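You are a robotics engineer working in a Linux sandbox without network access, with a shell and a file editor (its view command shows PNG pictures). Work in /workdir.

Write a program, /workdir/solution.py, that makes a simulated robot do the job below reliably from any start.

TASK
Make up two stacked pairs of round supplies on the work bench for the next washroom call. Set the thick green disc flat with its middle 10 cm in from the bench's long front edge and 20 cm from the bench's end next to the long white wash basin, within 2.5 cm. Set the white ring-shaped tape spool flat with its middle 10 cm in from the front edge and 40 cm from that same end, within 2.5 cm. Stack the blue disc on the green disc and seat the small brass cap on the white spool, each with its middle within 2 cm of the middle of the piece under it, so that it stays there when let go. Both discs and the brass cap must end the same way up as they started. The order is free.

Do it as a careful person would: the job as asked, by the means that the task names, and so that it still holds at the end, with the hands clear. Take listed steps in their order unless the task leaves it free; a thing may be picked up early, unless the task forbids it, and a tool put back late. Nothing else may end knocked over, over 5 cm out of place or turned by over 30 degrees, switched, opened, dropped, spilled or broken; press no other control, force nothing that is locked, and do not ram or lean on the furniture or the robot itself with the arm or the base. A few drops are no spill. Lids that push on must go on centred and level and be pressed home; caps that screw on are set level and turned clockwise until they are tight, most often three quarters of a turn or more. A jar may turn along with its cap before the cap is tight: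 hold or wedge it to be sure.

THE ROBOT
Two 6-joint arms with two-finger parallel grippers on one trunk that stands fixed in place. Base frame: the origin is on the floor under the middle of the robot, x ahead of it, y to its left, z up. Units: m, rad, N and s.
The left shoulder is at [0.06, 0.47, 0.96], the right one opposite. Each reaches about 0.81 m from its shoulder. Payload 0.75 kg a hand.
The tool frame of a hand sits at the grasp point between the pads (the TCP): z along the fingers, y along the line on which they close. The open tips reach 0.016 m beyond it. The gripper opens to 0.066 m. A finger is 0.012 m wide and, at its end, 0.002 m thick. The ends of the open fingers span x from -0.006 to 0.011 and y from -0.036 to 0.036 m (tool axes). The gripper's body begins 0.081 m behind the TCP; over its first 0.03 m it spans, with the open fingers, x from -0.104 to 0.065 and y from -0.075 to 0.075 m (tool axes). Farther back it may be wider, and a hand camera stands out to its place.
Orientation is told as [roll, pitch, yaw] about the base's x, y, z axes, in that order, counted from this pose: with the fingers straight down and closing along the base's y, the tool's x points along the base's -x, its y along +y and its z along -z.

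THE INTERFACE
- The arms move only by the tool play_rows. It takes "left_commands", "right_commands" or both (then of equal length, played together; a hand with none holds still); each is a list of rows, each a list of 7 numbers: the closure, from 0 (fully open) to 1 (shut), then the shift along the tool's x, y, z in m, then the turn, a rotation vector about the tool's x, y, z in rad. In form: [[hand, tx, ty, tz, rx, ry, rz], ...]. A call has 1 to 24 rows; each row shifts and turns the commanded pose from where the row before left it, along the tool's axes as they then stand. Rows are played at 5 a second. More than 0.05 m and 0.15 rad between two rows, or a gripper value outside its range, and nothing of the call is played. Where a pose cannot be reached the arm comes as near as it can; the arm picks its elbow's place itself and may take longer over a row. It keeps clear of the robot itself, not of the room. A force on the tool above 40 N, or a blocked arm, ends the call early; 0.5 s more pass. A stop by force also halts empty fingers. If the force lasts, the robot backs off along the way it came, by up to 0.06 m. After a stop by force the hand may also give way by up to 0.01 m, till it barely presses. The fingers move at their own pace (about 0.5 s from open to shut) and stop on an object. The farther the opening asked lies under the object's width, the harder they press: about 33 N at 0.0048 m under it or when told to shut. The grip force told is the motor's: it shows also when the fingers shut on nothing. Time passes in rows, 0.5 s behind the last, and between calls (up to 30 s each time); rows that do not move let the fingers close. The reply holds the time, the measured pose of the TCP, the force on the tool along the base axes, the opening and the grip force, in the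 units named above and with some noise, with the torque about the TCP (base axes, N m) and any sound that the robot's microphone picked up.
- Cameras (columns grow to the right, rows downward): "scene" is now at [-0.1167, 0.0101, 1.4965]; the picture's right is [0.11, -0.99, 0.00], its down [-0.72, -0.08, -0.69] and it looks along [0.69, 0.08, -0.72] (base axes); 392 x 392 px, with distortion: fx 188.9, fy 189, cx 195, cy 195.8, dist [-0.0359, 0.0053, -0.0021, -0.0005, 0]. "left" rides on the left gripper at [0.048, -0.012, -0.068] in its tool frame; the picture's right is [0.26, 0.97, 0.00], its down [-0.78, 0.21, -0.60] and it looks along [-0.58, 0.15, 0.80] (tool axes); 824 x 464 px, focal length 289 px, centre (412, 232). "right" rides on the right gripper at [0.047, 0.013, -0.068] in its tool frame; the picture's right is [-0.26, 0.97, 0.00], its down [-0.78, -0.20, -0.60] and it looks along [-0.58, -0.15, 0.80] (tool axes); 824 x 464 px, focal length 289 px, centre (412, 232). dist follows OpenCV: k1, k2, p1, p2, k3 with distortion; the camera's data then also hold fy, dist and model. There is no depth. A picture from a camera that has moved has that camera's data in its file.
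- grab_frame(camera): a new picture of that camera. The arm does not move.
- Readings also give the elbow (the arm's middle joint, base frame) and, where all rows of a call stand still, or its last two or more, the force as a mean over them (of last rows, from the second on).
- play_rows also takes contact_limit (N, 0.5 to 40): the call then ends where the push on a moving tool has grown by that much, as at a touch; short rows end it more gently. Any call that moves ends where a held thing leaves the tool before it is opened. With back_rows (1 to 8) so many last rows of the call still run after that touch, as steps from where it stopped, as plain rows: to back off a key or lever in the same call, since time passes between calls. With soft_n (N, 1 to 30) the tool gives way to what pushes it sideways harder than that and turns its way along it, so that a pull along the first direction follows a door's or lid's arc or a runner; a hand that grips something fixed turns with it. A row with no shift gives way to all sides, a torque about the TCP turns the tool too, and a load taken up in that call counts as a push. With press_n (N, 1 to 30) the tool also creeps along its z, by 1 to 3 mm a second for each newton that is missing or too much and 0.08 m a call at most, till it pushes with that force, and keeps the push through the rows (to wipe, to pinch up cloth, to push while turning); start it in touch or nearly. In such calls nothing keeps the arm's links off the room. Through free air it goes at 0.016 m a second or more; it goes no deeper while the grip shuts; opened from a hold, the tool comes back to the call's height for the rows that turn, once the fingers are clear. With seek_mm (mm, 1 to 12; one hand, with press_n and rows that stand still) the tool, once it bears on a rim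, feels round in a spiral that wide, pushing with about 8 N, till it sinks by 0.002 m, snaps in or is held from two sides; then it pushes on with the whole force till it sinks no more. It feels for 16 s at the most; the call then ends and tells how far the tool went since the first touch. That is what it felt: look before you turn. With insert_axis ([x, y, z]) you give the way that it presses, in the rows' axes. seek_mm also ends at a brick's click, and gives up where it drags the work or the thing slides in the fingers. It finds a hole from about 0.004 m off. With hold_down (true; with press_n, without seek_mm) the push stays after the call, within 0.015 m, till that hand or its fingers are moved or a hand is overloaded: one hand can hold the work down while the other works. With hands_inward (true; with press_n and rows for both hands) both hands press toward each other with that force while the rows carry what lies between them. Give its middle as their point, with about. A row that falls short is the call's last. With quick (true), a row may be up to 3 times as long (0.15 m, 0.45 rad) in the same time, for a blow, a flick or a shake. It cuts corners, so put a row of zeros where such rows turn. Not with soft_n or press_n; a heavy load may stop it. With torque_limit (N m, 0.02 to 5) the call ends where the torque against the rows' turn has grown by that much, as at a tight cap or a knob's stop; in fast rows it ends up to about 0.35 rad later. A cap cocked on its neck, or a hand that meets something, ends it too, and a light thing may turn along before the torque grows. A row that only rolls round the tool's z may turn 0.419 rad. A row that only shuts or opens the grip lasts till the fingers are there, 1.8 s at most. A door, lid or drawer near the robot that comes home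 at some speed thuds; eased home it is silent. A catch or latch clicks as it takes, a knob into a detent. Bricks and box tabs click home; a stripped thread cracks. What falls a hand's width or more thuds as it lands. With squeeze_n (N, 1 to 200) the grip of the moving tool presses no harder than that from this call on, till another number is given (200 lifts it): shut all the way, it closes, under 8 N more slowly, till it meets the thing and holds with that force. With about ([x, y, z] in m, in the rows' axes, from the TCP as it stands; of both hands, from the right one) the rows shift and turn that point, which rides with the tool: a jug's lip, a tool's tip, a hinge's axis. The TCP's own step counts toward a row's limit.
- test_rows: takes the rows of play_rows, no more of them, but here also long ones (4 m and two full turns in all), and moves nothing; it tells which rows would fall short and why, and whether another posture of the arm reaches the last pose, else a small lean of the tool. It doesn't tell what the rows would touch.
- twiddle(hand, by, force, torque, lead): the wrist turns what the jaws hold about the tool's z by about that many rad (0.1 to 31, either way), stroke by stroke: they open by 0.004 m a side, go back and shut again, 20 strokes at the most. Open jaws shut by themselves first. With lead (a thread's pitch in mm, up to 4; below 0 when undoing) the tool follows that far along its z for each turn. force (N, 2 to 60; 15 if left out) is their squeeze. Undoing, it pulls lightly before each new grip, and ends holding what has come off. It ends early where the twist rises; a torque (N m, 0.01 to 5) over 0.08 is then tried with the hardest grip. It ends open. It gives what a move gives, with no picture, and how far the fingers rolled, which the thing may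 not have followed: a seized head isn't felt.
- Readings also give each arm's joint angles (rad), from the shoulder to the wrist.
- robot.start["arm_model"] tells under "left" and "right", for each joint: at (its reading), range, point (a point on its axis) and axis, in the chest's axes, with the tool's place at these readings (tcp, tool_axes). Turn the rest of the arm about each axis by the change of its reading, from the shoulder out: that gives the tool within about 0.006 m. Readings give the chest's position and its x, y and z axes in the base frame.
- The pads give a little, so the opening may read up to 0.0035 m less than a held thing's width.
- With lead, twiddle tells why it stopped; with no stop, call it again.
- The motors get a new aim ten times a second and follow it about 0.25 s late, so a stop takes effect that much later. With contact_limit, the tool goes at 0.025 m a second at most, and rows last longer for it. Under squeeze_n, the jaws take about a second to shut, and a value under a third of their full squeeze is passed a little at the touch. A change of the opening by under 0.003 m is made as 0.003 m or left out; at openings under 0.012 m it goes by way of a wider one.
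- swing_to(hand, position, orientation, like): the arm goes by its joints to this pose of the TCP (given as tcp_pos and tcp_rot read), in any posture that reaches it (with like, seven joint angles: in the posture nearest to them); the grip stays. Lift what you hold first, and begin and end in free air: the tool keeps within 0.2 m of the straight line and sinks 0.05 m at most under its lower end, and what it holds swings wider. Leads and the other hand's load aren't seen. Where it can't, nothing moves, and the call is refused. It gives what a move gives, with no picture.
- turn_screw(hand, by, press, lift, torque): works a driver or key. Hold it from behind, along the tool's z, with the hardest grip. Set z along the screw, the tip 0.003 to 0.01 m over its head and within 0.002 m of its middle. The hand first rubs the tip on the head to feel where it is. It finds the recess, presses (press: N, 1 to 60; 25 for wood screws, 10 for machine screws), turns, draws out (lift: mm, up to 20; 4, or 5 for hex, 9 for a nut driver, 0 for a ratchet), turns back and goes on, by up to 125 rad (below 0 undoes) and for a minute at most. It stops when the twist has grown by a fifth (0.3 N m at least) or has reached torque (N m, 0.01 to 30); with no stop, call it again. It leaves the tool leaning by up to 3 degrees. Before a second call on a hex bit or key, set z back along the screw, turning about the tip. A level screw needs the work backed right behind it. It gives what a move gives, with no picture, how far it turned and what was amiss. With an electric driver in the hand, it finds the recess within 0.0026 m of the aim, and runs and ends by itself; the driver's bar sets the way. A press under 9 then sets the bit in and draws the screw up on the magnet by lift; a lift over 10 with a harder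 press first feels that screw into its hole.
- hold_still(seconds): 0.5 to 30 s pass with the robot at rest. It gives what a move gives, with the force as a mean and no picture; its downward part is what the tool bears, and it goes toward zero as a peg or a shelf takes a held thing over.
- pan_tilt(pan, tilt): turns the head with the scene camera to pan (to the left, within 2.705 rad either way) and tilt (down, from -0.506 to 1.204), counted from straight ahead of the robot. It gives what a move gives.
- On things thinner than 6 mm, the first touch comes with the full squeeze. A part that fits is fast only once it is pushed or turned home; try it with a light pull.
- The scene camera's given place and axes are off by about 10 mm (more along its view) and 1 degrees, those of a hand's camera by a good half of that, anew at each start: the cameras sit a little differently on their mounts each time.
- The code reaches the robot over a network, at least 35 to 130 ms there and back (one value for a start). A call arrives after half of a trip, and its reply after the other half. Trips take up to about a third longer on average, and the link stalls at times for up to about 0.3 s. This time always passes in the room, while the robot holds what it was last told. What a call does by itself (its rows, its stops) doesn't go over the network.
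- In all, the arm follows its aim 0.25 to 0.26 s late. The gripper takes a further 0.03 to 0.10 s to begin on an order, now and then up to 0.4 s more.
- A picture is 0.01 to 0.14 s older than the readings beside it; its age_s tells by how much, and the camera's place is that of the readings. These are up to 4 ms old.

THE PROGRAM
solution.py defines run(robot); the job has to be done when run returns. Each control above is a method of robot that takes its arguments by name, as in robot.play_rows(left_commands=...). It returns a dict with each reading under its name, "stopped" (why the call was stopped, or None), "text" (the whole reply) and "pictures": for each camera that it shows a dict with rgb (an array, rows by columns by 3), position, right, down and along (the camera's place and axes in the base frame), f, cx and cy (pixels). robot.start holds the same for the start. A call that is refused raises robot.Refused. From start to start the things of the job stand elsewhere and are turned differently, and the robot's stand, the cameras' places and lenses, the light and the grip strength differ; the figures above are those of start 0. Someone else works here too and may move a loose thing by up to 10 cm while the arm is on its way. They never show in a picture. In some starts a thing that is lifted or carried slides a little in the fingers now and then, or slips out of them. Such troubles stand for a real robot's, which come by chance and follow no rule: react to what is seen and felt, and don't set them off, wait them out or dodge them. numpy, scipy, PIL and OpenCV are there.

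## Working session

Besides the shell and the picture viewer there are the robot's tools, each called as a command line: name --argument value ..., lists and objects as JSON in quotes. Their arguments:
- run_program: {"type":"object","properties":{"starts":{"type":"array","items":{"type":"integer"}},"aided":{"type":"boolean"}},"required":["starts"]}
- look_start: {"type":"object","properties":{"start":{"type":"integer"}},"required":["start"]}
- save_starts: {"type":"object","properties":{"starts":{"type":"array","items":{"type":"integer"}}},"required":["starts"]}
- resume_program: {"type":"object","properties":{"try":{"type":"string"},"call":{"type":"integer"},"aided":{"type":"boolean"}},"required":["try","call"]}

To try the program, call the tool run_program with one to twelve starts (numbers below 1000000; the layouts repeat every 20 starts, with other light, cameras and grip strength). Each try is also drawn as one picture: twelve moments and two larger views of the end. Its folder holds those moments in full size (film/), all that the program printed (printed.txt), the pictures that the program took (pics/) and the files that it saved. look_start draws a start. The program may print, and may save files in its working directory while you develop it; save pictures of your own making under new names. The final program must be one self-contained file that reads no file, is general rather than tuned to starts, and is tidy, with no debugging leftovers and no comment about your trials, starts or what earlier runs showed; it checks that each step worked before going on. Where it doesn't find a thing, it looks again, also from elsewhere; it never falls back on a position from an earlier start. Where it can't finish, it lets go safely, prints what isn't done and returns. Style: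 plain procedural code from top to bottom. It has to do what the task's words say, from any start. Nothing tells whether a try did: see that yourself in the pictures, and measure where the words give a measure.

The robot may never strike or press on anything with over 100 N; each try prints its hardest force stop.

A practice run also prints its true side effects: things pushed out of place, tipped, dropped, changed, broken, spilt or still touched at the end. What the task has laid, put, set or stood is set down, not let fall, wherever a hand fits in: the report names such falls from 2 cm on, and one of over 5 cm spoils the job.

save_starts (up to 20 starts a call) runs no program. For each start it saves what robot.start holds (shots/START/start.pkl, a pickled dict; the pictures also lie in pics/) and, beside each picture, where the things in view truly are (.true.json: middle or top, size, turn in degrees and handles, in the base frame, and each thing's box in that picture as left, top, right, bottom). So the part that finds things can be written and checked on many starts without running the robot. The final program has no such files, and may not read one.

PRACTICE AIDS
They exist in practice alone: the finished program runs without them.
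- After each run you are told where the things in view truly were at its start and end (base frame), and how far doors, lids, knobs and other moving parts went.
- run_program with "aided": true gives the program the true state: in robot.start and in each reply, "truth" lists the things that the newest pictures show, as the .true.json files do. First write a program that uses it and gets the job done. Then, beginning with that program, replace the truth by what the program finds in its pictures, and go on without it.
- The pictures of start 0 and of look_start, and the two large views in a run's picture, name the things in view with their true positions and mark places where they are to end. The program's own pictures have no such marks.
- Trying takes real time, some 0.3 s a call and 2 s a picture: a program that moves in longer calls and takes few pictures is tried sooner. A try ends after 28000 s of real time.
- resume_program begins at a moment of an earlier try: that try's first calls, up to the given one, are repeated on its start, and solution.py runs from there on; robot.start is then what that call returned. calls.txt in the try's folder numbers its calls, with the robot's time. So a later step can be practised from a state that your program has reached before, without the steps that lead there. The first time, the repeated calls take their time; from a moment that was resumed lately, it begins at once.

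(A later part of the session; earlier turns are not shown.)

```bash
cd /workdir; sed -n 331,620p dev/p_do.py
```

```text
    arm, name = plan.arm, plan.name
    make_room(job, arm)
    pose = grasp_pose(name, plan.origin, plan.tilt, plan.yaw_up)
    move(job, arm, hover(pose))
    set_opening(job, arm, open_width(name))
    for up, back, step in ((0.014, 0, 0.025) if plan.sliding else (0.012, 0.018, 0.01), (0, 0, 0.01)):
        place = job.places[name] = sighting(look(job, arm), name)
        seen = grasp_pose(name, place, plan.tilt, plan.yaw_up)
        if (flat_distance(place, plan.origin) > 0.012
                or grasp_cost(arm, name, seen, neighbours(name, place, job.places), plan.sliding) == np.inf):
            move(job, arm, hover(pose))
            return False
        move(job, arm, raised(seen, up, back), tolerance=0.003, step=step)
    for _ in range(3):
        view = look(job, arm)
        place = sighting(view, name)
        pose = grasp_pose(name, place, plan.tilt, plan.yaw_up)
        nearest = within_reach(arm, as_read(arm, pose))[0]
        if np.linalg.norm(nearest - view.tcp) < 0.0035:
            break
        if flat_distance(nearest, view.tcp) > 0.012:
            raise Trouble(f"the {PIECES[name].label} is not between the fingers")
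        move(job, arm, pose, tolerance=0.002, step=0.01)
    arm.level = place[2] - sum(PIECES[other].height for other in job.places if name in lying_on(job, other))
    grip(job, arm, name, view.tool.T @ (place - view.tcp), PIECES[name].width)
    return True


def holding_pose(arm, place, tilt, yaw):
    """The tool's pose that brings the held piece to this place."""
    axes = tool_axes(tilt, yaw)
    return place - axes @ arm.held_at, axes


def carry_height(job, arm, origin, target):
    """How high the held piece has to go: low, but over all that stands along its way."""
    way = np.linspace(origin, target, 30)
    near = {other for point in way for other in crowding(job, arm.held, point, 0.03)}
    tops = [job.places[other][2] + PIECES[other].height + 0.012 for other in near]
    return max([arm.level + 0.02] + tops)


def carry(job, plan):
    """Lift the held piece a little, and bring it over its target."""
    arm = plan.arm
    origin = tcp_of(job, arm) + tool_axes(plan.tilt, plan.yaw_up) @ arm.held_at
    height = origin[2] + 0.004 if plan.sliding else carry_height(job, arm, origin, plan.target)
    lifted = raised(holding_pose(arm, origin, plan.tilt, plan.yaw_up), 0.75 * (height - origin[2]), 0.3 * (height - origin[2]))
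    move(job, arm, lifted, tolerance=0.005, step=0.01)
    move(job, arm, holding_pose(arm, np.r_[plan.target[:2], height], plan.tilt, plan.yaw_down), tolerance=0.006, step=0.015)


def aim_held(job, plan):
    """See how the held piece sits in the hand now, and where exactly it is to go."""
    arm = plan.arm
    view = look(job, arm)
    if arm.held in view.found:
        arm.held_at = view.tool.T @ (view.found[arm.held].place - view.tcp)
    if plan.support:
        if not shows_colour(view, plan.support, job.places[plan.support]):
            sighting(view, plan.support)
        top = job.places[plan.support] + UP * PIECES[plan.support].height
        if flat_distance(top, plan.target) > 0.015:
            raise Trouble(f"the {PIECES[plan.support].label} has been moved")
        plan.target = top
    else:
        plan.target = np.r_[plan.target[:2], arm.level]
    if set(crowding(job, arm.held, plan.target, 0.005)) - {plan.support}:
        raise Trouble(f"the place for the {PIECES[arm.held].label} is taken")
    return plan.target - view.tcp - view.tool @ arm.held_at


def centre_held(job, plan):
    """Bring the held piece just over its target. Tells the way that is left."""
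    for _ in range(3):
        pose = holding_pose(plan.arm, plan.target + 0.006 * UP, plan.tilt, plan.yaw_down)
        move(job, plan.arm, pose, tolerance=0.002, step=0.01)
        way = aim_held(job, plan)
        if np.hypot(*way[:2]) < (0.003 if plan.support else 0.005):
            break
    return way


def touch_down(job, arm, way):
    """Take the held piece down along the way that is left, and on till it bears."""
    for push in [np.r_[way[:2], min(0.0, way[2]) - 0.004]] + [-0.005 * UP] * 3:
        position, axes = read_pose(job.reading, arm.hand)
        move_once(job, arm, (position + push, axes), 0.005, trim=False, in_free_air=False)
        if tcp_of(job, arm)[2] > position[2] + push[2] + 0.003:
            break
    relax(job, arm)


def let_go(job, arm):
    """Open the fingers and draw the hand back up."""
    name, arm.held = arm.held, None
    set_opening(job, arm, open_width(name))
    position, axes = read_pose(job.reading, arm.hand)
    pose = position, arm.twist @ axes
    move(job, arm, raised(pose, 0.02, 0.01), step=0.01)
    move(job, arm, hover(pose), step=0.015)
    set_opening(job, arm, FULL_OPENING)


def put_down(job, plan):
    """Set the held piece down on its target and see that it stays there. Over a hole it has to sit well centred."""
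    arm, name = plan.arm, plan.name
    aim_held(job, plan)
    for _ in range(3):
        touch_down(job, arm, centre_held(job, plan) - SKID * heading(plan.yaw_down))
        if not (plan.support and PIECES[plan.support].hole) or np.hypot(*aim_held(job, plan)[:2]) < 0.003:
            break
    job.last_seen[name] = plan.target
    let_go(job, arm)
    if flat_distance(sighting(look(job, arm), name), plan.target) < 0.008 and plan.final:
        job.set_down.add(name)


def carry_aside(job, arm):
    """Bring the held piece to a free spot and set it down there."""
    axes = arm.twist @ read_pose(job.reading, arm.hand)[1]
    tilt, yaw = np.arccos(-axes[2, 2]), np.arctan2(axes[1, 2], axes[0, 2])
    for spot in free_spots(job, arm.held, tcp_of(job, arm) + axes @ arm.held_at):
        cost, yaw_down = best_yaw(arm, arm.held, spot, tilt, job.places)
        if cost < 6:
            plan = SimpleNamespace(arm=arm, name=arm.held, target=spot, tilt=tilt, yaw_up=yaw, yaw_down=yaw_down,
                                   sliding=False, support=None, final=False)
            carry(job, plan)
            put_down(job, plan)
            return


def free_hands(job):
    """Set down what a hand still holds, on a free spot if it can get there, and bring the open hands to rest."""
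    for arm in job.arms.values():
        if arm.held:
            try:
                carry_aside(job, arm)
            except Trouble as trouble:
                print(f"Note: {trouble}.")
        if arm.held:
            touch_down(job, arm, (arm.level + 0.02 - tcp_of(job, arm)[2]) * UP)
            job.last_seen[arm.held], arm.held = np.r_[tcp_of(job, arm)[:2], arm.level], None
        if not arm.resting:
            set_opening(job, arm, max(opening_of(job, arm) + 0.022, 0.042))
            unwind(job, arm)


def examine(job, arm, name):
    """Look at a piece from three sides. Its axis, or None if it is not to be made out where it was last seen."""
    place, half = job.last_seen[name], UP * PIECES[name].height / 2
    job.places.pop(name, None)
    make_room(job, arm)
    views = []
    for tilt, swerve in ((0.7, 0.6), (0.4, 0), (0.7, -0.6)):
        move(job, arm, hover(grasp_pose(name, place, tilt, bearing_of(arm, place) + swerve)))
        views.append(look(job, arm))
    fits = [view.found[name] for view in views if name in view.found and view.found[name].score > 0.8]
    if len(fits) < len(views):
        fits = find_tipped(job, views, name)
        glimpses = fits or find_tipped(job, job.overviews, name)
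        if glimpses:
            job.last_seen[name] = np.mean([fit.middle for fit in glimpses], axis=0) - half
        if len(fits) < 2:
            return None
        job.places[name], job.doubts[name] = job.last_seen[name], 0.004
    axis = sum(fit.axes[:, 2] for fit in fits)
    axis /= np.linalg.norm(axis)
    if sum(top_side(name, fit) for fit in fits) @ axis < 0:
        axis = -axis
    job.tipped = job.tipped | {name} if axis[2] < 0.96 else job.tipped - {name}
    return axis


def turn_over(job, arm, name, axis, plan):
    """Pinch a tipped piece, turn it with the hand and set it down on a free spot."""
    place, (position, axes) = job.places[name], plan.grasp
    move(job, arm, hover(plan.grasp))
    set_opening(job, arm, open_width(name))
    for up, back in ((0.012, 0.018), (0, 0)):
        follow_tipped(job, take_view(job, arm), name, axis)
        grasp = position + job.places[name] - place, axes
        move(job, arm, raised(grasp, up, back), tolerance=0.0025, step=0.01)
    grip(job, arm, name, axes.T @ (place - position), PIECES[name].height)
    height = carry_height(job, arm, place, plan.spot) + 0.003
    move(job, arm, raised(grasp, max(0.01, height - place[2])), tolerance=0.005, step=0.01)
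    halfway = np.r_[(place + plan.spot)[:2] / 2, height + 0.01]
    move(job, arm, pinch_pose(name, halfway, 0.45, bearing_of(arm, halfway)), step=0.015)
    move(job, arm, raised(plan.release, height - arm.level), tolerance=0.005, step=0.015)
    move(job, arm, raised(plan.release, 0.008), tolerance=0.003, step=0.01)
    touch_down(job, arm, -0.008 * UP)
    job.last_seen[name] = plan.spot
    let_go(job, arm)


def set_upright(job, name):
    """See whether a piece has tipped, and turn it back if so, in as many goes as it takes."""
    job.handled = name
    for _ in range(8):
        place = job.last_seen[name]
        arm = nearest_arm(job, place)
        axis = examine(job, arm, name)
        plan = None
        if axis is not None:
            if name not in job.tipped:
                return
            print(f"Note: the {PIECES[name].label} has tipped.")
            plan = plan_righting(job, arm, name, axis)
        if plan:
            turn_over(job, arm, name, axis, plan)
        elif flat_distance(place, job.last_seen[name]) < 0.02:
            return


def carry_all(job):
    """Carry piece after piece as long as there is a plan. Tells how many plans were taken up."""
    for count in range(20):
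        plan = next_plan(job)
        if plan is None:
            break
        job.handled = plan.name
        if pick_up(job, plan):
            carry(job, plan)
            put_down(job, plan)
            job.asides[plan.name] += not plan.final
    return count


def inspect(job, lower, upper):
    """Look at a stack afresh from close by."""
    del job.places[lower]
    job.handled = upper
    examine(job, nearest_arm(job, job.last_seen[upper]), upper)
    if upper in job.tipped or not stacked(job, lower, upper):
        raise Trouble(f"the {PIECES[upper].label} is not to be seen on the {PIECES[lower].label}")


def left_over(job):
    return [piece.label for name, piece in PIECES.items() if not (job.goals and finished(job, name))]


def work(job):
    """Do the job, and start again from a survey when a step fails, till all is in place or nothing more can be done."""
    for _ in range(12):
        try:
            free_hands(job)
            survey(job)
            for name in PIECES:
                if name in job.last_seen and (name == job.handled or name in job.tipped or name not in job.places):
                    set_upright(job, name)
            carried = carry_all(job)
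            if left_over(job) and not carried:
                return
            if not left_over(job):
                for lower, upper, _ in STACKS:
                    inspect(job, lower, upper)
            if not left_over(job):
                return
        except (Trouble, job.robot.Refused) as trouble:
            print(f"Note: {trouble}.")


def run(robot):
    job = SimpleNamespace(
        robot=robot, reading=robot.start, arms={hand: describe_arm(robot.start, hand) for hand in HANDS},
        places={}, doubts={}, last_seen={}, overviews=[], front_points=[], end_points=[], corner=None, along=None,
        goals={}, asides=dict.fromkeys(PIECES, 0), set_down=set(), tipped=set(), handled=None)
    try:
        work(job)
        free_hands(job)
    except (Trouble, robot.Refused) as trouble:
        print(f"Stopped: {trouble}.")
    print(f"Not in place: {', '.join(left_over(job))}." if left_over(job) else "Both stacks are in place.")
```

```bash
cd /workdir; cat dev/dbg.py; cat dev/an30.py; python3 dev/an30.py '030' v
```

```text
# ---- debugging wrappers
import pickle, traceback
np.set_printoptions(precision=1,suppress=True,linewidth=220)
NM={'rim block':'green','cistern tablet':'blue','thread tape spool':'spool','brass stop end':'cap'}
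LOG=[];OUT=[]
def say(*a): OUT.append(' '.join(str(x) for x in a))
def _wrap():
    g=globals();o={k:g[k] for k in('move_once','look','next_plan','relax','set_opening','run','measure_bench','find_tipped','plan_righting')}
    def move_once(job,arm,target,step,trim,in_free_air=True):
        h=arm.hand;q0=joints_of(job,arm,read_pose(job.reading,h));p0=tcp_of(job,arm)
        st=o['move_once'](job,arm,target,step,trim,in_free_air);q=joints_of(job,arm,read_pose(job.reading,h))
        if q[2]<.75: say('      dq',(q-q0)[[1,2,4]]*1e3,'lag',(q-joints_of(job,arm,arm.aim))[[1,2,4]]*1e3,'rise',arm.lag_rising[[1,2,4]]*1e3,'fall',arm.lag_falling[[1,2,4]]*1e3)
        say('  %5.1f move'%job.reading['clock'],h[0],target[0]*1e3,'trim' if trim else '' if in_free_air else 'TOUCH %s'%((tcp_of(job,arm)-p0)*1e3),'err',(tcp_of(job,arm)-target[0])*1e3,'elb %.2f j4 %.1f j5 %.2f'%tuple(job.reading[h+'_joint angles'][3:6]),'F',job.reading[h+'_wrist_force'],'op',job.reading[h+'_opening'],'' if st else 'STOP '+(job.reading['stopped'] or 'short')[:170],job.reading.get('sound') or '')
        return st
    def relax(job,arm):
        b=tcp_of(job,arm);o['relax'](job,arm);say('        relax',(tcp_of(job,arm)-b)*1e3,job.reading[arm.hand+'_wrist_force'],job.reading['stopped'] or '')
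    def set_opening(job,arm,w):
        b=tcp_of(job,arm);o['set_opening'](job,arm,w);say('        opening',round(w,4),opening_of(job,arm),job.reading[arm.hand+'_grasp_force'],(tcp_of(job,arm)-b)*1e3,job.reading['stopped'] or '')
    def look(job,arm):
        gf=job.robot.grab_frame;box={}
        class R:
            def grab_frame(s,camera): box['r']=gf(camera=camera);return box['r']
        real=job.robot;job.robot=R()
        pre=pickle.dumps((arm,job.reading,job.places,job.doubts,job.last_seen,job.corner,job.along))
        try: v=o['look'](job,arm)
        finally: job.robot=real
        T={NM[t['name']]:np.r_[t['centre'][:2],t['foot_top_z'][0]] for t in box['r'].get('truth',[]) if t['name'] in NM}
        TT={NM[t['name']]:t for t in box['r'].get('truth',[]) if t['name'] in NM}
        LOG.append(dict(pre=pre,p=v.picture,T=T,TT=TT))
        s=''.join(' TILT %s %s %s'%(n,t['tilt'],t['centre']) for n,t in TT.items() if t['tilt']>3)
        for n,f in v.found.items(): s+=' |%s %s%s %.2f d%.0f'%(n,np.round(f.place*1e3).astype(int),np.round((f.place-T[n])*1e3).astype(int) if n in T else '',f.score,f.doubt*1e3)
        if arm.held in v.found: s+=' held_at %s'%(v.tool.T@(v.found[arm.held].place-v.tcp)*1e3)
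        say('        LOOK',len(LOG)-1,arm.hand[0],'tw',np.degrees(turn_vector(arm.twist)),'eye %.2f'%arm.eye_match,s)
        return v
    def measure_bench(job,arm,view):
        o['measure_bench'](job,arm,view);say('        bench',np.array(job.front_points).reshape(-1,3)[:,0]*1e3,np.array(job.end_points).reshape(-1,3)[:,1]*1e3,{k:v*1e3 for k,v in job.goals.items()})
    def next_plan(job):
        p=o['next_plan'](job)
        say('PLAN',p and (p.name,p.arm.hand,p.origin*1e3,p.target*1e3,p.support,'tilt %.0f yaw %.0f %.0f cost %.1f'%(*np.degrees([p.tilt,p.yaw_up,p.yaw_down]),p.cost)))
        return p
    def find_tipped(job,views,name):
        import time;t=time.process_time();r=o['find_tipped'](job,views,name)
        say('TIPPED?',name,r and r[0].middle*1e3,['%.0f/%.0f %.2f'%(np.degrees(np.arccos(f.axes[2,2])),np.degrees(np.arctan2(f.axes[1,2],f.axes[0,2])),f.score) for f in r],'%.1fs'%(time.process_time()-t),'truth',[(l['TT'][name]['centre'],l['TT'][name]['tilt'],l['TT'][name]['yaw']) for l in LOG[-3:] if name in l['TT']][-1:])
        return r
    def plan_righting(job,arm,name,axis):
        p=o['plan_righting'](job,arm,name,axis)
        ty=lambda a:'tilt %.0f yaw %.0f'%(np.degrees(np.arctan2(-a[2,0],-a[2,2])),np.degrees(np.arctan2(-a[0,1],a[1,1])))
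        say('RIGHTING',p and (arm.hand,'up',ty(p.grasp[1]),'down',ty(p.release[1]),p.spot*1e3,'cost %.1f'%p.cost,'lean after %.0f'%np.degrees(np.arccos((p.release[1]@p.grasp[1].T@axis)[2]))))
        return p
    def run(robot):
        try: o['run'](robot)
        finally:
            open('trace.txt','w').write('\n'.join(OUT)+'\n');pickle.dump(LOG,open('log.pkl','wb'))
    import builtins
    def pr(*a): say('PRINT',*a);builtins.print(*a)
    g.update(move_once=move_once,look=look,next_plan=next_plan,relax=relax,set_opening=set_opening,run=run,measure_bench=measure_bench,find_tipped=find_tipped,plan_righting=plan_righting,print=pr)
_wrap()
# offsets of the upper piece over the lower one: before touch-down, and after letting go
import pickle,glob,re,sys
import numpy as np
np.set_printoptions(precision=1,suppress=True,linewidth=200)
pat=sys.argv[1] if len(sys.argv)>1 else '0*'
R={'cap':[],'blue':[]}
for run in sorted(glob.glob(f'/workdir/runs/{pat}_start*')):
    if int(run.split('/')[-1][:3])<17: continue
    try: L=pickle.load(open(run+'/log.pkl','rb'));tr=open(run+'/trace.txt').read().split('\n')
    except Exception: continue
    plan=None
    for i,t in enumerate(tr):
        m=re.match(r"PLAN \('(\w+)', '(\w+)'.*\), '(\w+)', 'tilt (\d+) yaw (\S+) (\S+)",t)
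        if t.startswith('PLAN'): plan=m and m.groups()
        if 'PRINT' in t: plan=None
        if 'LOOK' in t: last=int(re.search(r'LOOK (\d+)',t).group(1));lt=t
        if plan and 'TOUCH' in t and 'held_at' in lt and last+1<len(L):
            n,h,sup,tilt,_,yaw=plan;plan=None;yaw=np.radians(float(yaw));A=np.array([[np.cos(yaw),np.sin(yaw)],[-np.sin(yaw),np.cos(yaw)]])
            nx=next((int(re.search(r'LOOK (\d+)',u).group(1)) for u in tr[i:] if 'LOOK' in u and 'held_at' not in u),last+1);a,b=L[last],L[nx]
            if not all(k in x['T'] for k in(n,sup) for x in(a,b)): continue
            touch=np.zeros(3);rel=op=None
            for u in tr[i:i+24]:
                v=lambda key:np.array(re.search(key+r'.*?\[(.*?)\]',u).group(1).split(),float)
                if 'TOUCH' in u and rel is None: touch+=v('TOUCH')
                elif 'relax' in u and rel is None: rel=v('relax')
                elif 'opening' in u and op is None: op=v('opening')
            if rel is None: continue
            e=[re.search(r'\|%s \[(.*?)\]'%k,lt) for k in (n,sup)]
            est=A@(np.array(e[0].group(1).split(),float)-np.array(e[1].group(1).split(),float))[:2] if all(e) else np.full(2,np.nan)
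            R[n].append(np.r_[est,A@(a['T'][n]-a['T'][sup])[:2]*1e3,A@touch[:2],touch[2],A@rel[:2],rel[2],A@op[:2],A@(b['T'][n]-b['T'][sup])[:2]*1e3,b['TT'][n]['tilt']])
            if n=='cap' and len(sys.argv)>2: print(run[-11:],h[0],tilt,R[n][-1])
print('est(2) true-before(2) touch(3) relax(3) open(2) true-after(2) tilt')
for n,r in R.items():
    r=np.array(r);ok=r[:,-1]<5;print(n,len(r),'tipped',(~ok).sum());print(' mean',np.nanmean(r[ok],0));print(' std ',np.nanstd(r[ok],0));print(' |d|',np.sort(np.hypot(r[ok,-3],r[ok,-2])))
30_start100 l 25 [-0.5  0.9 -0.5  0.9  1.3  0.2 -5.8 -0.1 -0.1  0.2  0.5 -0.4  0.9  0.5  0. ]
30_start101 l 35 [ 1.4 -0.2  1.4 -0.2 -1.1  0.2 -9.2  0.8 -0.1 -0.5 -0.3  1.  -0.4 -6.4  0. ]
30_start102 l 40 [-0.6  0.8  0.2  1.4  0.4 -0.5 -6.4  0.1 -0.   0.2 -0.1  0.2  0.8  0.6  0. ]
30_start103 l 25 [-0.5  0.9 -1.4  0.3  1.4  1.  -7.6  0.3 -0.1  0.1 -1.2  0.1  0.3  1.4  0. ]
30_start104 l 25 [-1.   1.7 -1.4  0.3  1.9 -0.7 -5.9  0.5 -0.1 -0.1 -1.6 -0.2 -1.4  0.3  0. ]
30_start105 l 30 [ 0.   0.  -1.4  0.2  0.6 -0.8 -7.8  0.1 -0.1  0.2  0.4  0.  -3.3 -2.3  0. ]
30_start106 l 25 [ 0.3  1.4  0.8  0.5  0.1 -0.4 -6.6  0.   0.   0.1 -0.3 -0.2  0.8  0.5  0. ]
30_start107 l 35 [ 0.2  1.4  1.6  1.1 -0.7 -0.7 -6.8  0.1 -0.1  0.  -0.  -0.1  1.1  2.   0. ]
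30_start108 l 35 [-0.2 -1.4 -0.2 -1.4  2.   2.  -5.7  0.2  0.3  0.3  0.1  1.9  2.7  3.1  0. ]
30_start109 l 25 [ 0.   0.   0.   0.   0.5  0.4 -6.4  0.   0.1  0.3 -0.2  0.3  0.   0.   0. ]
est(2) true-before(2) touch(3) relax(3) open(2) true-after(2) tilt
cap 10 tipped 0
 mean [-0.1  0.5 -0.1  0.3  0.6  0.1 -6.8  0.2 -0.   0.1 -0.3  0.3  0.2 -0.   0. ]
 std  [0.6 0.9 1.1 0.7 1.  0.9 1.  0.3 0.1 0.2 0.6 0.7 1.5 2.5 0. ]
 |d| [0.  1.  1.  1.  1.4 1.4 2.2 4.  4.1 6.4]
blue 10 tipped 1
 mean [-0.6 -0.4  0.2 -0.4  0.5 -0.2 -6.2 -0.1  0.   0.   0.2  0.2  0.4 -0.7  0. ]
 std  [1.  0.6 1.1 0.8 1.3 1.  1.1 0.3 0.1 0.2 0.3 0.3 1.4 1.1 0. ]
 |d| [0.  0.  1.  1.4 2.2 2.2 2.2 2.8 2.8]
```

```bash
cd /workdir; for s in 101 105 108; do echo == $s; awk '/PLAN \(.cap/{f=1} f{print} /PLAN \(.(blue|green|spool)/{f=0}' runs/030_start$s/trace.txt | cut -c1-210 | tail -n +10 | head -32; done
```

```text
== 101
        opening 0 0.0191 18.1 [ 0.6 -2.4  0.7] 
  115.3 move l [598.9 240.6 909.1]  err [ 0.3 -0.8 -1.2] elb 1.44 j4 -0.0 j5 0.61 F [-0.2, 0.9, -8.1] op 0.0191  
  118.3 move l [600.6  94.5 909.2]  err [-1.7 -1.8 -1.4] elb 0.97 j4 0.0 j5 0.81 F [-21.3, 15.2, -2.0] op 0.0191  
        LOOK 19 l tw [ 1.2 -3.8 -4.2] eye 0.98  |cap [603  90 884][ 5  1 -1] 0.86 d1 |blue [609 -42 858][ 6  0 -2] 0.97 d5 |spool [605  92 860][5 1 0] 0.89 d2 |green [ 611 -111  857][ 8 -3 -3] 0.90 d6 held_at [
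  119.9 move l [601.8  94.1 904.6] trim err [0.4 0.1 1.7] elb 0.99 j4 0.0 j5 0.78 F [4.7, -4.0, 4.9] op 0.0191  
        LOOK 20 l tw [ 1.4 -4.1 -3.5] eye 0.98  |cap [606  91 883][ 5  1 -1] 0.83 d1 |blue [611 -42 858][ 8  0 -2] 0.97 d4 |spool [605  92 859][ 5  1 -1] 0.90 d2 |green [ 612 -110  857][ 9 -2 -3] 0.90 d6 held_a
  122.0 move l [599.9  95.5 893.5] TOUCH [-0.8  0.8 -9.2] err [ 1.5 -0.5  3.6] elb 1.02 j4 0.0 j5 0.73 F [8.9, -6.9, 8.3] op 0.0191  
        relax [ 0.6 -0.6 -0.5] [8.9, -8.0, 3.4] 
        LOOK 21 l tw [ 1.3 -4.1 -3.8] eye 0.98  |cap [606  92 873][ 5  1 -2] 0.72 d1 |blue [610 -42 858][ 7  0 -2] 0.98 d4 |spool [605  92 859][ 4  1 -1] 0.80 d2 |green [ 611 -109  858][ 8 -1 -2] 0.90 d6 held_a
        opening 0.042 0.042 0.0 [0.3 1.  0. ] 
  126.5 move l [597.2  98.8 924.5]  err [ 0.2  0.4 -3.2] elb 1.03 j4 -0.0 j5 0.78 F [8.4, -6.8, -5.6] op 0.0421  
  128.3 move l [576.9 112.3 961.6]  err [0.8 0.7 3.9] elb 1.13 j4 -0.0 j5 0.81 F [20.2, -13.3, -1.2] op 0.0421  
        opening 0.066 0.066 0.1 [-0.8  0.   0. ] 
        LOOK 22 l tw [ 1.2 -4.  -4.3] eye 0.98  |cap [603  85 872][ 7  0 -3] 0.90 d4 |blue [608 -40 859][ 5  2 -1] 0.92 d6 |spool [605  91 859][ 5  1 -1] 0.83 d4 |green [ 610 -109  858][ 7 -1 -2] 0.92 d7
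PLAN ('blue', 'right', array([608.1, -39.8, 859.4]), array([551. , -30.3, 861.9]), None, 'tilt 40 yaw 68 42 cost 10.5')
== 105
        opening 0 0.0191 17.3 [ 1.9 -1.   0.9] 
  156.4 move l [565.4 166.  913. ]  err [-0.1  0.7 -4.8] elb 1.35 j4 0.0 j5 0.73 F [-0.7, -0.2, -9.0] op 0.0191  
  159.4 move l [602.5  96.  912.7]  err [ 0.1  0.5 -0.9] elb 0.83 j4 0.0 j5 0.96 F [-22.3, 16.4, -3.4] op 0.0191  
        LOOK 25 l tw [-2.5  0.   4.5] eye 0.99  |cap [604  95 886][ 4 -2  0] 0.77 d2 |blue [ 613 -120  883][ 6 -2  1] 0.88 d7 |spool [605  94 861][3 0 1] 0.87 d3 |green [ 612 -122  860][ 6 -4  0] 0.86 d7 held_a
  161.1 move l [604.1  94.  907.3] trim err [0.2 0.8 0.3] elb 0.81 j4 0.0 j5 0.97 F [-23.4, 16.6, -3.6] op 0.0191  
        LOOK 26 l tw [-2.5  0.4  3.7] eye 0.99  |cap [605  94 883][ 4 -1  1] 0.66 d2 |blue [ 609 -121  883][ 2 -3  1] 0.89 d7 |spool [605  94 862][3 0 2] 0.87 d3 |green [ 609 -123  860][ 3 -5  0] 0.86 d7 held_a
  163.4 move l [603.   95.7 897.2] TOUCH [-1.4  0.1 -7.7] err [-0.1 -0.8  2.7] elb 0.84 j4 0.0 j5 0.94 F [19.5, -12.9, 8.8] op 0.0191  
  164.8 move l [602.9  94.9 894.9] TOUCH [ 1.4 -1.1 -0.1] err [ 1.4 -1.1  4.9] elb 0.84 j4 0.0 j5 0.93 F [-0.9, 0.7, 8.1] op 0.0191  
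        relax [ 0.  -0.1  0.2] [-0.4, -0.5, 3.1] 
        LOOK 27 l tw [-2.6  0.   4.2] eye 0.99  |cap [607  92 874][ 5 -2 -1] 0.77 d2 |blue [ 612 -122  883][ 5 -4  1] 0.90 d7 |spool [607  92 861][ 4 -1  1] 0.81 d3 |green [ 612 -124  860][ 6 -6  0] 0.87 d7 hel
        opening 0.042 0.0419 0.0 [ 0.3 -0.2 -0.5] 
  169.6 move l [600.3  96.4 928.1]  err [ 1.6 -0.  -3.2] elb 0.81 j4 0.0 j5 0.99 F [-0.1, -0.7, -7.6] op 0.0419  
  171.4 move l [583.3 108.2 964.5]  err [-1.3  1.2 -2.7] elb 0.93 j4 0.0 j5 1.01 F [22.7, -14.5, 0.3] op 0.0419  
        opening 0.066 0.0661 0.0 [-0.8  0.2 -0.3] 
        LOOK 28 l tw [-2.5  0.   4.2] eye 0.99  |cap [605  90 872][ 6 -2 -3] 0.95 d4 |blue [ 612 -118  883][5 0 1] 0.88 d8 |spool [606  92 861][3 0 1] 0.82 d4 |green [ 613 -125  857][ 7 -7 -3] 0.80 d8
PLAN None
  178.1 move l [ 360.  380. 1120.]  err [-2.9  1.3  8. ] elb 1.77 j4 -0.0 j5 1.39 F [10.6, -4.4, 3.8] op 0.0661  
  182.3 move r [ 591.8 -145.6  971.1]  err [-2.  -1.5 -2. ] elb 1.09 j4 0.5 j5 0.95 F [-20.3, -9.6, -4.0] op 0.0646  
        LOOK 29 r tw [ 3.4  2.2 -0.5] eye 1.00  |blue [ 606 -113  881][-1  5 -1] 0.94 d4 |green [ 606 -111  857][ 0  7 -3] 0.73 d4
      dq [ 165.1 -400.6  312.7] lag [ 5.7 11.4 -0. ] rise [ 4.7  4.3 -1.8] fall [37.7 13.   4.3]
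  185.2 move r [ 587.  -122.6  972.3]  err [ 0.6 -1.3 -0.4] elb 0.70 j4 -0.1 j5 1.26 F [-24.5, -17.1, -5.7] op 0.0646  
        LOOK 30 r tw [ 2.3  2.9 -1.3] eye 1.00  |cap [604 103 875][ 5 11  0] 0.52 d9 |blue [ 608 -111  885][1 7 3] 0.99 d4 |spool [606  97 863][3 5 3] 0.71 d9 |green [ 608 -111  864][2 7 4] 0.85 d4
  188.2 move r [ 567.8 -109.1  971.1]  err [-0.5 -0.4 -9.5] elb 1.10 j4 -0.7 j5 0.95 F [10.5, 9.8, 2.6] op 0.0646  
        LOOK 31 r tw [ 1.5  2.5 -2.6] eye 1.00  |blue [ 605 -106  890][-2 12  8] 0.99 d3 |green [ 605 -106  868][-1 12  8] 0.86 d4
  193.2 move r [ 360. -380. 1120.]  err [-0.5 -0.5  5.7] elb 1.80 j4 -0.0 j5 1.34 F [3.8, 3.8, -5.5] op 0.0646  
  197.4 move l [566.4  90.3 961.9]  err [ 0.6 -1.  -1.1] elb 1.01 j4 -0.6 j5 0.96 F [-15.5, 17.9, -3.0] op 0.0661  
        LOOK 32 l tw [-3.4 -0.7  3.7] eye 0.99  |cap [609  96 875][10  4  0] 0.95 d4 |spool [608  96 864][5 4 4] 0.83 d4
      dq [ 286.5 -658.2  491. ] lag [ 36.  -46.   24.9] rise [18.6 -7.9  6.9] fall [44.  -0.7  8.9]
  200.8 move l [585.9 103.3 963.1]  err [ 1.1 -0.8 -0.2] elb 0.36 j4 -0.0 j5 1.45 F [-11.3, 6.4, -0.7] op 0.0661  
        LOOK 33 l tw [-2.  -0.2  4.3] eye 0.99  |cap [604  91 872][ 5 -1 -3] 0.95 d4 |blue [ 611 -117  884][4 1 2] 0.78 d9 |spool [606  92 861][3 0 1] 0.80 d4 |green [ 610 -116  862][4 2 2] 0.77 d9
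  204.0 move l [591.4 126.1 961.9]  err [ 1.2  0.4 -9.1] elb 0.92 j4 0.5 j5 1.07 F [7.8, -4.2, 1.0] op 0.0661  
        LOOK 34 l tw [-1.1  1.3  4.8] eye 0.99  |cap [600  86 874][ 1 -6 -1] 0.89 d4 |spool [604  89 861][ 1 -3  1] 0.83 d4
== 108
  199.2 move l [565.5 142.9 888.1]  err [ 0.4  0.1 -1.5] elb 1.42 j4 -0.0 j5 0.52 F [-14.8, 8.0, 2.8] op 0.0418  
        LOOK 33 l tw [ 1.  -0.2 -1.7] eye 0.99  |cap [570 140 863][ 2 -4  3] 0.98 d2 |spool [608  87 863][ 2 -4  3] 0.86 d5
        opening 0 0.019 18.5 [ 1.6 -1.   1.2] 
  203.6 move l [563.8 144.4 913.2]  err [ 0.9 -1.  -3. ] elb 1.40 j4 0.0 j5 0.58 F [0.7, -1.3, -9.2] op 0.019  
  206.4 move l [604.1  90.6 913.3]  err [-1.1  0.2 -0.7] elb 0.99 j4 -0.0 j5 0.76 F [-20.5, 15.7, -1.4] op 0.019  
        LOOK 34 l tw [ 0.8 -0.6 -1.9] eye 0.99  |cap [607  88 889][ 3 -4  4] 0.88 d1 |blue [ 607 -117  885][ 4 -7  3] 0.94 d7 |spool [608  88 864][ 2 -3  4] 0.89 d2 |green [ 605 -116  863][ 4 -5  3] 0.86 d7 hel
  208.4 move l [604.9  89.7 909.1] trim err [-0.3 -1.2 -1.2] elb 0.96 j4 -0.0 j5 0.77 F [-22.2, 14.3, -1.3] op 0.019  
        LOOK 35 l tw [ 0.6 -0.5 -2.3] eye 0.99  |cap [607  86 884][ 2 -4  4] 0.85 d1 |blue [ 605 -117  886][ 2 -7  4] 0.97 d6 |spool [608  87 864][ 2 -4  4] 0.87 d2 |green [ 603 -115  864][ 2 -4  4] 0.86 d7 hel
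  210.5 move l [604.2  90.4 898.2] TOUCH [ 2.8  0.5 -5.7] err [ 3.2 -1.4  4. ] elb 0.97 j4 0.0 j5 0.74 F [12.7, -10.2, 9.5] op 0.019  
        relax [0.3 0.1 0.3] [-16.8, 10.8, -1.3] 
        LOOK 36 l tw [ 0.5 -0.7 -2.6] eye 0.99  |cap [610  87 879][ 1 -4  4] 0.75 d1 |blue [ 605 -120  886][  2 -10   4] 0.83 d6 |spool [608  87 864][ 2 -4  4] 0.83 d2 |green [ 602 -116  865][ 1 -5  5] 0.86 d6 
        opening 0.042 0.0422 0.0 [ 1.2  1.5 -0.4] 
  216.3 move l [604.1  94.  930.2]  err [ 0.8 -1.1 -1.4] elb 0.97 j4 0.0 j5 0.79 F [5.6, -4.5, -8.4] op 0.0422  
  218.1 move l [585.1 107.8 967.1]  err [ 0.5 -0.   1.2] elb 1.07 j4 -0.0 j5 0.82 F [21.7, -13.2, -1.0] op 0.0422  
        opening 0.066 0.0661 0.1 [-1.1  0.8 -0.3] 
        LOOK 37 l tw [ 0.7 -0.3 -2.1] eye 0.99  |cap [611  89 879][ 1 -3  4] 0.84 d4 |blue [ 606 -115  885][ 3 -5  3] 0.97 d7 |spool [608  88 864][ 2 -3  4] 0.85 d4 |green [ 605 -117  863][ 4 -6  3] 0.86 d7
PLAN None
  224.7 move l [ 360.  380. 1120.]  err [-1.8  3.3  7.4] elb 1.78 j4 -0.0 j5 1.37 F [10.9, -3.2, 6.4] op 0.0661  
  228.9 move r [ 592.  -147.9  969.1]  err [-2.4  1.2  0.4] elb 1.07 j4 0.6 j5 0.99 F [-21.7, -10.0, -3.8] op 0.065  
        LOOK 38 r tw [ 0.  -1.1  0.3] eye 1.00  |cap [615 101 873][ 5  9 -2] 0.79 d11 |blue [ 608 -110  882][5 0 0] 0.94 d3
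      dq [ 163.  -410.8  305.6] lag [-16.9   7.2   0.5] rise [-18.6   6.8  -3.4] fall [ 6.9 13.4  7.2]
  231.9 move r [ 587.2 -124.9  970.3]  err [0.8 0.  2.3] elb 0.66 j4 0.0 j5 1.29 F [-27.7, -18.8, -8.6] op 0.065  
        LOOK 39 r tw [ 0.2 -1.4  0.4] eye 1.00  |blue [ 607 -111  884][ 4 -1  2] 0.99 d3 |green [ 607 -112  861][ 6 -1  1] 0.77 d4
  234.7 move r [ 568.2 -111.3  969.1]  err [1.6 2.8 1.4] elb 1.01 j4 -0.6 j5 1.02 F [3.8, 2.4, 3.8] op 0.065  
        LOOK 40 r tw [-0.1 -1.   0.6] eye 1.00  |blue [ 606 -113  883][ 3 -3  1] 0.99 d3
  239.5 move r [ 360. -380. 1120.]  err [-0.2 -2.3  3.6] elb 1.77 j4 -0.0 j5 1.39 F [6.2, 3.3, -0.3] op 0.065  
  243.9 move l [572.8  89.1 968.6]  err [ 2.4  0.6 -2.7] elb 0.92 j4 -0.6 j5 1.04 F [-17.2, 19.2, -3.0] op 0.0661  
        LOOK 41 l tw [ 1.3  0.6 -1.7] eye 0.99  |cap [612  90 880][ 2 -2  5] 0.98 d4 |spool [609  89 866][ 3 -2  6] 0.86 d4
      dq [ 129.6 -345.5  251.7] lag [  1.9  43.3 -20.4] rise [  7.5   3.3 -15.1] fall [49.9 25.1  1. ]
  247.2 move l [592.3 102.2 969.8]  err [-1.5  1.2 -1.3] elb 0.56 j4 -0.0 j5 1.29 F [-26.1, 18.2, -6.6] op 0.0661  
        LOOK 42 l tw [ 0.2  0.2 -2.4] eye 0.99  |cap [613  89 877][ 3 -3  2] 0.81 d4 |blue [ 607 -113  886][ 4 -3  4] 0.76 d10 |spool [609  88 863][ 3 -3  3] 0.85 d4 |green [ 605 -112  865][ 4 -1  5] 0.80 d8
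  250.2 move l [597.7 125.  968.6]  err [ -5.1  -2.1 -12.3] elb 0.98 j4 0.5 j5 0.99 F [7.5, -4.4, 2.0] op 0.0661  
```

```bash
cd /workdir; python3 dev/an30.py '0*' v | cut -c1-150 | tail -75
```

```text
/017_start0 l 25 [-0.9 -0.5  1.4 -0.3  0.9  0.2 -4.5 -0.1  0.1  0.3  0.3  0.2  0.2  3.6  0. ]
/017_start1 l 35 [ 0.8  0.6  1.4 -0.2  1.  -1.  -7.6  0.3 -0.  -0.1  0.4  0.   2.8 -0.5  0. ]
017_start13 l 25 [-0.9 -0.5 -0.9 -0.5  0.9 -0.  -8.5  0.  -0.2  0.2 -0.1 -0.4  0.5 -0.9  0. ]
017_start15 l 35 [-1.6 -1.1 -2.5 -1.7 -1.3  0.2 -6.5  0.4 -0.1 -0.2 -1.7  0.7 -3.  -0.9  0. ]
017_start17 l 30 [ 0.6 -0.8  0.6 -0.8  2.2  0.9 -7.3 -0.1  0.1  0.3 -0.2  0.7  2.2  0.3  0. ]
/017_start2 l 40 [-1.4  0.2 -0.8 -0.6  0.6  0.6 -7.  -0.3  0.   0.3  0.3  0.2 -1.4  0.2  0. ]
/017_start3 l 25 [-0.8 -0.5 -0.8 -0.5  1.3  0.5 -5.9 -0.3 -0.1  0.2  0.3  0.4  0.8  0.5  0. ]
/017_start4 l 25 [ 0.5 -0.8  1.4 -0.3  1.9 -0.6 -7.2  0.2 -0.2  0.   0.1 -0.2  3.3 -1.5  0. ]
/017_start5 l 35 [ 0.6 -0.8  0.6 -0.8  0.3 -0.6 -6.9  0.8  0.1 -0.2 -1.   0.3  0.6 -0.8  0. ]
/017_start6 l 25 [ 0.9  0.5  1.4 -0.3  3.6  0.6 -6.5  0.1  0.4  0.9  0.8  0.5  6.2  1.4  0. ]
/017_start7 l 35 [-0.2 -1.4  0.3 -2.2  0.9  0.8 -6.7  0.2  0.1  0.1  0.1 -0.2  1.1 -1.6  0. ]
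/017_start8 l 35 [-2.   1.1 -1.4  0.2  1.7 -0.  -2.7  0.4  0.   0.   0.3  0.2  0.   0.   0. ]
/018_start1 l 35 [-0.8 -0.6  0.   0.   0.9 -0.5 -6.4  0.4 -0.1 -0.1 -0.1 -0.6  2.  -1.   0. ]
018_start10 l 40 [-1.6 -1.2 -1.6 -1.2  1.5  0.5 -6.8  0.2 -0.2  0.  -0.1  0.7 -0.2 -1.4  0. ]
018_start11 l 25 [ 0.5 -0.9  0.5 -0.9  1.7  0.7 -7.7  0.1  0.1  0.2 -0.1  0.1  2.2  0.2  0. ]
018_start12 l 35 [ 0.6 -0.8  1.4 -0.2  0.9 -0.6 -7.2  0.1 -0.2  0.  -0.1 -0.1  2.8 -0.5  0. ]
018_start14 l 30 [ 0.6 -0.8  0.6 -0.8  1.4 -2.2 -6.8  1.  -0.   2.1  0.6 -0.2  1.5 -3.9  0. ]
018_start15 l 35 [-1.6 -1.1 -0.2 -1.4  0.9 -0.  -6.4  0.1 -0.  -0.1 -0.1  0.   1.1 -1.6  0. ]
018_start16 l 35 [ 0.2  1.4 -0.6  0.8  1.9  0.1 -4.6 -0.3  0.  -1.2  0.4 -0.1  1.6  1.1  0. ]
018_start17 l 30 [-0.6  0.8  0.2  1.4  1.3  0.2 -7.6 -0.   0.2  0.2 -0.4 -0.   1.1  2.   0. ]
018_start18 l 25 [-0.5  0.9  0.   0.   0.  -0.4 -6.8 -0.4  0.   0.3 -0.2 -0.  -0.5  0.9  0. ]
018_start19 l 35 [ 0.8  0.6  0.   0.   0.   0.  -6.9  0.4  0.   0.  -0.2  0.2  0.8  0.6  0. ]
/018_start3 l 25 [ 1.9 -1.2  1.4 -0.3  3.8  0.2 -6.2 -0.4  0.2  0.4  0.1 -0.4  5.  -0.5  0. ]
/018_start9 l 25 [ 0.   0.   0.   0.   1.  -0.2 -8.1  0.4  0.1  0.3  0.5 -0.2  1.9 -1.2  0. ]
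019_start19 l 35 [-0.6  0.8  0.   0.   1.1  0.2 -6.9  0.4 -0.1  0.2 -0.2  0.4  1.4 -0.2  0. ]
020_start10 l 40 [ 0.   0.  -1.4  0.2  1.7  1.4 -6.8 -0.5 -0.4  0.6  0.1 -0.  -0.6  0.8  0. ]
020_start12 l 35 [-1.4  0.2 -0.6  0.8  1.6  0.  -6.   0.4  0.3  0.  -0.  -0.3  2.5  1.7  0. ]
020_start14 l 30 [-0.2 -1.4  1.1 -1.6  1.3  0.6 -6.2  0.3  0.3  2.8  0.9  0.   2.  -1.1  0. ]
020_start15 l 35 [-1.6 -1.1 -1.6 -1.1  0.2  0.2 -6.7  0.3 -0.2  0.   0.2 -0.7 -2.2 -0.3  0. ]
020_start19 l 35 [-1.4  0.2  0.   0.   2.3  0.9 -7.   0.7 -0.1  0.2  0.  -0.2  3.   1.   0. ]
/020_start2 r 45 [-2.8 -0.1 -2.8 -0.1  0.8 -1.5 -9.9  0.7  0.   0.1 -0.9  0.4 -2.8 -1.5  0. ]
027_start10 l 40 [-0.8 -0.6 -1.6 -1.2  3.8 -0.6 -7.8  0.1 -0.3  1.   0.1 -0.  -1.  -2.   0. ]
027_start11 l 25 [ 0.9  0.5  0.3  1.4  0.4  0.1 -6.2 -0.1  0.2  0.2 -0.2 -0.   0.9  0.5  0. ]
027_start11 l 25 [-0.9 -0.5 -0.5  0.9  1.5 -0.8 -4.7 -0.3  0.1  0.2  0.5 -0.2  1.4 -0.3  0. ]
027_start11 l 25 [ 0.9  0.5  0.9  0.5  1.5  0.3 -6.5 -0.7  0.3  0.7  1.3 -0.2  1.7  1.   0. ]
027_start11 l 25 [ 0.9  0.5  1.4 -0.3  1.1 -0.4 -6.3 -0.8  0.2  0.5  0.2 -0.9  1.4 -0.3  0. ]
027_start17 l 30 [-0.2 -1.4  0.3 -2.2  1.2 -0.1 -5.7  0.1  2.1  0.8  0.4  0.4  3.   0.9  0. ]
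/027_start3 l 25 [ 1.7  1.   1.7  1.   1.7  0.2 -8.8  0.2 -0.2  0.  -0.4  0.   3.1  0.7  0. ]
/027_start3 l 25 [ 0.3  1.4  0.3  1.4  4.2 -0.3 -8.1  0.1 -0.2  0.1  0.3 -0.5  4.8  1.7  0. ]
/027_start3 l 30 [-0.9 -0.5  0.   0.   1.1 -0.3 -6.1  0.3 -0.4  0.   0.7  0.5 -0.3 -1.4  0. ]
/027_start3 l 25 [ 0.2 -2.2 -0.3 -1.4  1.3 -0.5 -8.8  1.2 -0.6  0.1 -0.5  0.3  0.2 -2.2  0. ]
/027_start9 l 25 [ 0.5 -0.9 -0.3 -1.4  2.6  0.1 -7.2  0.4  0.1  0.2 -0.1  0.   3.3 -1.5  0. ]
/029_start0 l 25 [ 0.   0.   0.   0.   1.9 -0.  -5.4  1.6  0.2  2.8  0.7  0.1 -3.6  0.2 63. ]
/029_start0 l 25 [-1.4  0.3 -0.5  0.9  2.7 -0.2 -7.   0.3  0.2  0.2 -0.4 -0.3  2.6  1.5  0. ]
029_start10 l 40 [-2.2 -0.4 -2.2 -0.4  1.1  0.2 -6.2  0.2  0.8  0.4  0.2  0.1 -0.6  0.8  0. ]
029_start11 l 25 [ 1.4 -0.3  0.9  0.5  1.4 -0.1 -9.   0.4  0.1  2.   0.2  0.1  3.6 -0.2  0. ]
029_start17 l 30 [-0.8 -0.6  0.   0.   1.4 -1.2 -5.8  0.1 -0.   0.2 -0.2 -0.2  2.  -1.1  0. ]
/029_start3 l 30 [ 0.5 -0.9  0.   0.   1.8  0.7 -8.1  0.1 -0.  -0.1 -0.  -0.4  2.2  0.2  0. ]
/029_start9 l 25 [ 0.5 -0.9  0.   0.   2.9  0.  -6.9  0.2  0.1  0.2  0.   0.   3.6 -0.2  0. ]
30_start100 l 25 [-0.5  0.9 -0.5  0.9  1.3  0.2 -5.8 -0.1 -0.1  0.2  0.5 -0.4  0.9  0.5  0. ]
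30_start101 l 35 [ 1.4 -0.2  1.4 -0.2 -1.1  0.2 -9.2  0.8 -0.1 -0.5 -0.3  1.  -0.4 -6.4  0. ]
30_start102 l 40 [-0.6  0.8  0.2  1.4  0.4 -0.5 -6.4  0.1 -0.   0.2 -0.1  0.2  0.8  0.6  0. ]
30_start103 l 25 [-0.5  0.9 -1.4  0.3  1.4  1.  -7.6  0.3 -0.1  0.1 -1.2  0.1  0.3  1.4  0. ]
30_start104 l 25 [-1.   1.7 -1.4  0.3  1.9 -0.7 -5.9  0.5 -0.1 -0.1 -1.6 -0.2 -1.4  0.3  0. ]
30_start105 l 30 [ 0.   0.  -1.4  0.2  0.6 -0.8 -7.8  0.1 -0.1  0.2  0.4  0.  -3.3 -2.3  0. ]
30_start106 l 25 [ 0.3  1.4  0.8  0.5  0.1 -0.4 -6.6  0.   0.   0.1 -0.3 -0.2  0.8  0.5  0. ]
30_start107 l 35 [ 0.2  1.4  1.6  1.1 -0.7 -0.7 -6.8  0.1 -0.1  0.  -0.  -0.1  1.1  2.   0. ]
30_start108 l 35 [-0.2 -1.4 -0.2 -1.4  2.   2.  -5.7  0.2  0.3  0.3  0.1  1.9  2.7  3.1  0. ]
30_start109 l 25 [ 0.   0.   0.   0.   0.5  0.4 -6.4  0.   0.1  0.3 -0.2  0.3  0.   0.   0. ]
est(2) true-before(2) touch(3) relax(3) open(2) true-after(2) tilt
cap 59 tipped 1
 mean [-0.2 -0.1 -0.1 -0.2  1.3 -0.  -6.8  0.2  0.   0.3 -0.   0.1  1.2 -0.1  0. ]
 std  [1.  0.9 1.1 0.9 1.1 0.7 1.2 0.4 0.3 0.6 0.5 0.4 1.9 1.6 0. ]
 |d| [0.  0.  1.  1.  1.  1.  1.  1.  1.  1.  1.  1.  1.  1.4 1.4 1.4 1.4 1.4 1.4 1.4 1.4 2.  2.  2.  2.  2.2 2.2 2.2 2.2 2.2 2.2 2.2 2.2 2.2 2.2 2.2 
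 3.6 3.6 4.  4.1 4.1 5.  5.1 6.3 6.4]
blue 53 tipped 6
 mean [-0.4 -0.1 -0.1 -0.   1.3  0.  -6.2  0.1  0.   0.2  0.   0.1  1.3  0.   0. ]
 std  [1.  0.8 1.1 1.  1.2 0.8 1.6 0.4 0.2 0.4 0.5 0.4 1.7 1.2 0. ]
 |d| [0.  0.  0.  0.  0.  0.  0.  1.  1.  1.  1.  1.  1.  1.  1.  1.4 1.4 1.4 2.  2.  2.  2.  2.  2.2 2.2 2.2 2.2 2.2 2.2 2.2 2.2 2.2 2.2 2.8 2.8 2.8 
```

```bash
cd /workdir; cat > dev/an31.py <<'E'
# gap between the expected and the reached depth of each touch-down
import glob,re,sys
import numpy as np
G=[]
for run in sorted(glob.glob('/workdir/runs/%s_start*'%sys.argv[1])):
    try: tr=open(run+'/trace.txt').read().split('\n')
    except Exception: continue
    gap=None;name=None
    for t in tr:
        m=re.match(r"PLAN \('(\w+)'",t)
        if m: name=m.group(1)
        if t.startswith('RIGHTING'): name='right'
        if 'TOUCH' in t:
            d=np.array(re.search(r'TOUCH \[(.*?)\]',t).group(1).split(),float);e=np.array(re.search(r'err \[(.*?)\]',t).group(1).split(),float)
            if d[2]>15: continue
            gap=e[2]-4 if gap is None else gap+d[2]
        elif 'relax' in t and gap is not None:
            gap+=float(re.search(r'relax \[(.*?)\]',t).group(1).split()[2]);G.append((gap,run[-12:],name));gap=None
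        elif 'dq' not in t: gap=None
G.sort();g=np.array([x[0] for x in G]);print(len(g),np.percentile(g,[0,1,5,25,50,75,95,99,100]).round(1));print(G[:8]);print(G[-14:])
E
python3 dev/an31.py '02[7-9]'; python3 dev/an31.py '030'
```

```text
92 [-7.6 -4.3 -1.8 -0.4  0.1  0.6  3.   4.6  5.5]
[(np.float64(-7.6000000000000005), 's/029_start0', 'right'), (np.float64(-4.0), '/029_start17', 'blue'), (np.float64(-2.9), '/029_start17', 'blue'), (np.float64(-2.0999999999999996), 's/027_start9', 'blue'), (np.float64(-2.0), 's/029_start3', 'spool'), (np.float64(-1.6), 's/029_start9', 'blue'), (np.float64(-1.2), '/029_start17', 'green'), (np.float64(-1.1), 's/029_start9', 'cap')]
[(np.float64(1.0999999999999996), 's/027_start9', 'green'), (np.float64(1.1), '/029_start11', 'spool'), (np.float64(1.2000000000000002), '/029_start11', 'cap'), (np.float64(1.4999999999999998), '/027_start11', 'spool'), (np.float64(1.5000000000000004), '/027_start17', 'spool'), (np.float64(2.3), '/027_start11', 'green'), (np.float64(2.3), '/029_start17', 'blue'), (np.float64(2.9000000000000004), 's/029_start3', 'blue'), (np.float64(3.0000000000000004), 's/029_start0', 'spool'), (np.float64(3.0999999999999996), 's/029_start0', 'cap'), (np.float64(3.4000000000000004), '/029_start17', 'spool'), (np.float64(4.5), '/027_start10', 'spool'), (np.float64(4.5), 's/027_start0', 'spool'), (np.float64(5.5), '/029_start10', 'spool')]
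47 [-3.3 -2.8 -2.  -0.8 -0.3  0.4  2.  16.7 28.7]
[(np.float64(-3.3), '030_start103', 'blue'), (np.float64(-2.2), '030_start103', 'spool'), (np.float64(-2.1), '030_start100', 'blue'), (np.float64(-1.7000000000000002), '030_start107', 'spool'), (np.float64(-1.4), '030_start101', 'green'), (np.float64(-1.4), '030_start102', 'blue'), (np.float64(-1.2000000000000002), '030_start104', 'cap'), (np.float64(-1.2), '030_start105', 'cap')]
[(np.float64(0.3999999999999998), '030_start100', 'green'), (np.float64(0.3999999999999998), '030_start104', 'green'), (np.float64(0.4000000000000002), '030_start101', 'blue'), (np.float64(0.40000000000000036), '030_start109', 'green'), (np.float64(0.5000000000000003), '030_start102', 'green'), (np.float64(0.6), '030_start105', 'spool'), (np.float64(0.6), '030_start106', 'blue'), (np.float64(0.8000000000000002), '030_start100', 'spool'), (np.float64(1.0000000000000004), '030_start109', 'spool'), (np.float64(1.6), '030_start102', 'spool'), (np.float64(1.6), '030_start108', 'spool'), (np.float64(2.1999999999999997), '030_start108', 'blue'), (np.float64(2.5999999999999996), '030_start106', 'spool'), (np.float64(28.7), '030_start106', 'blue')]
```

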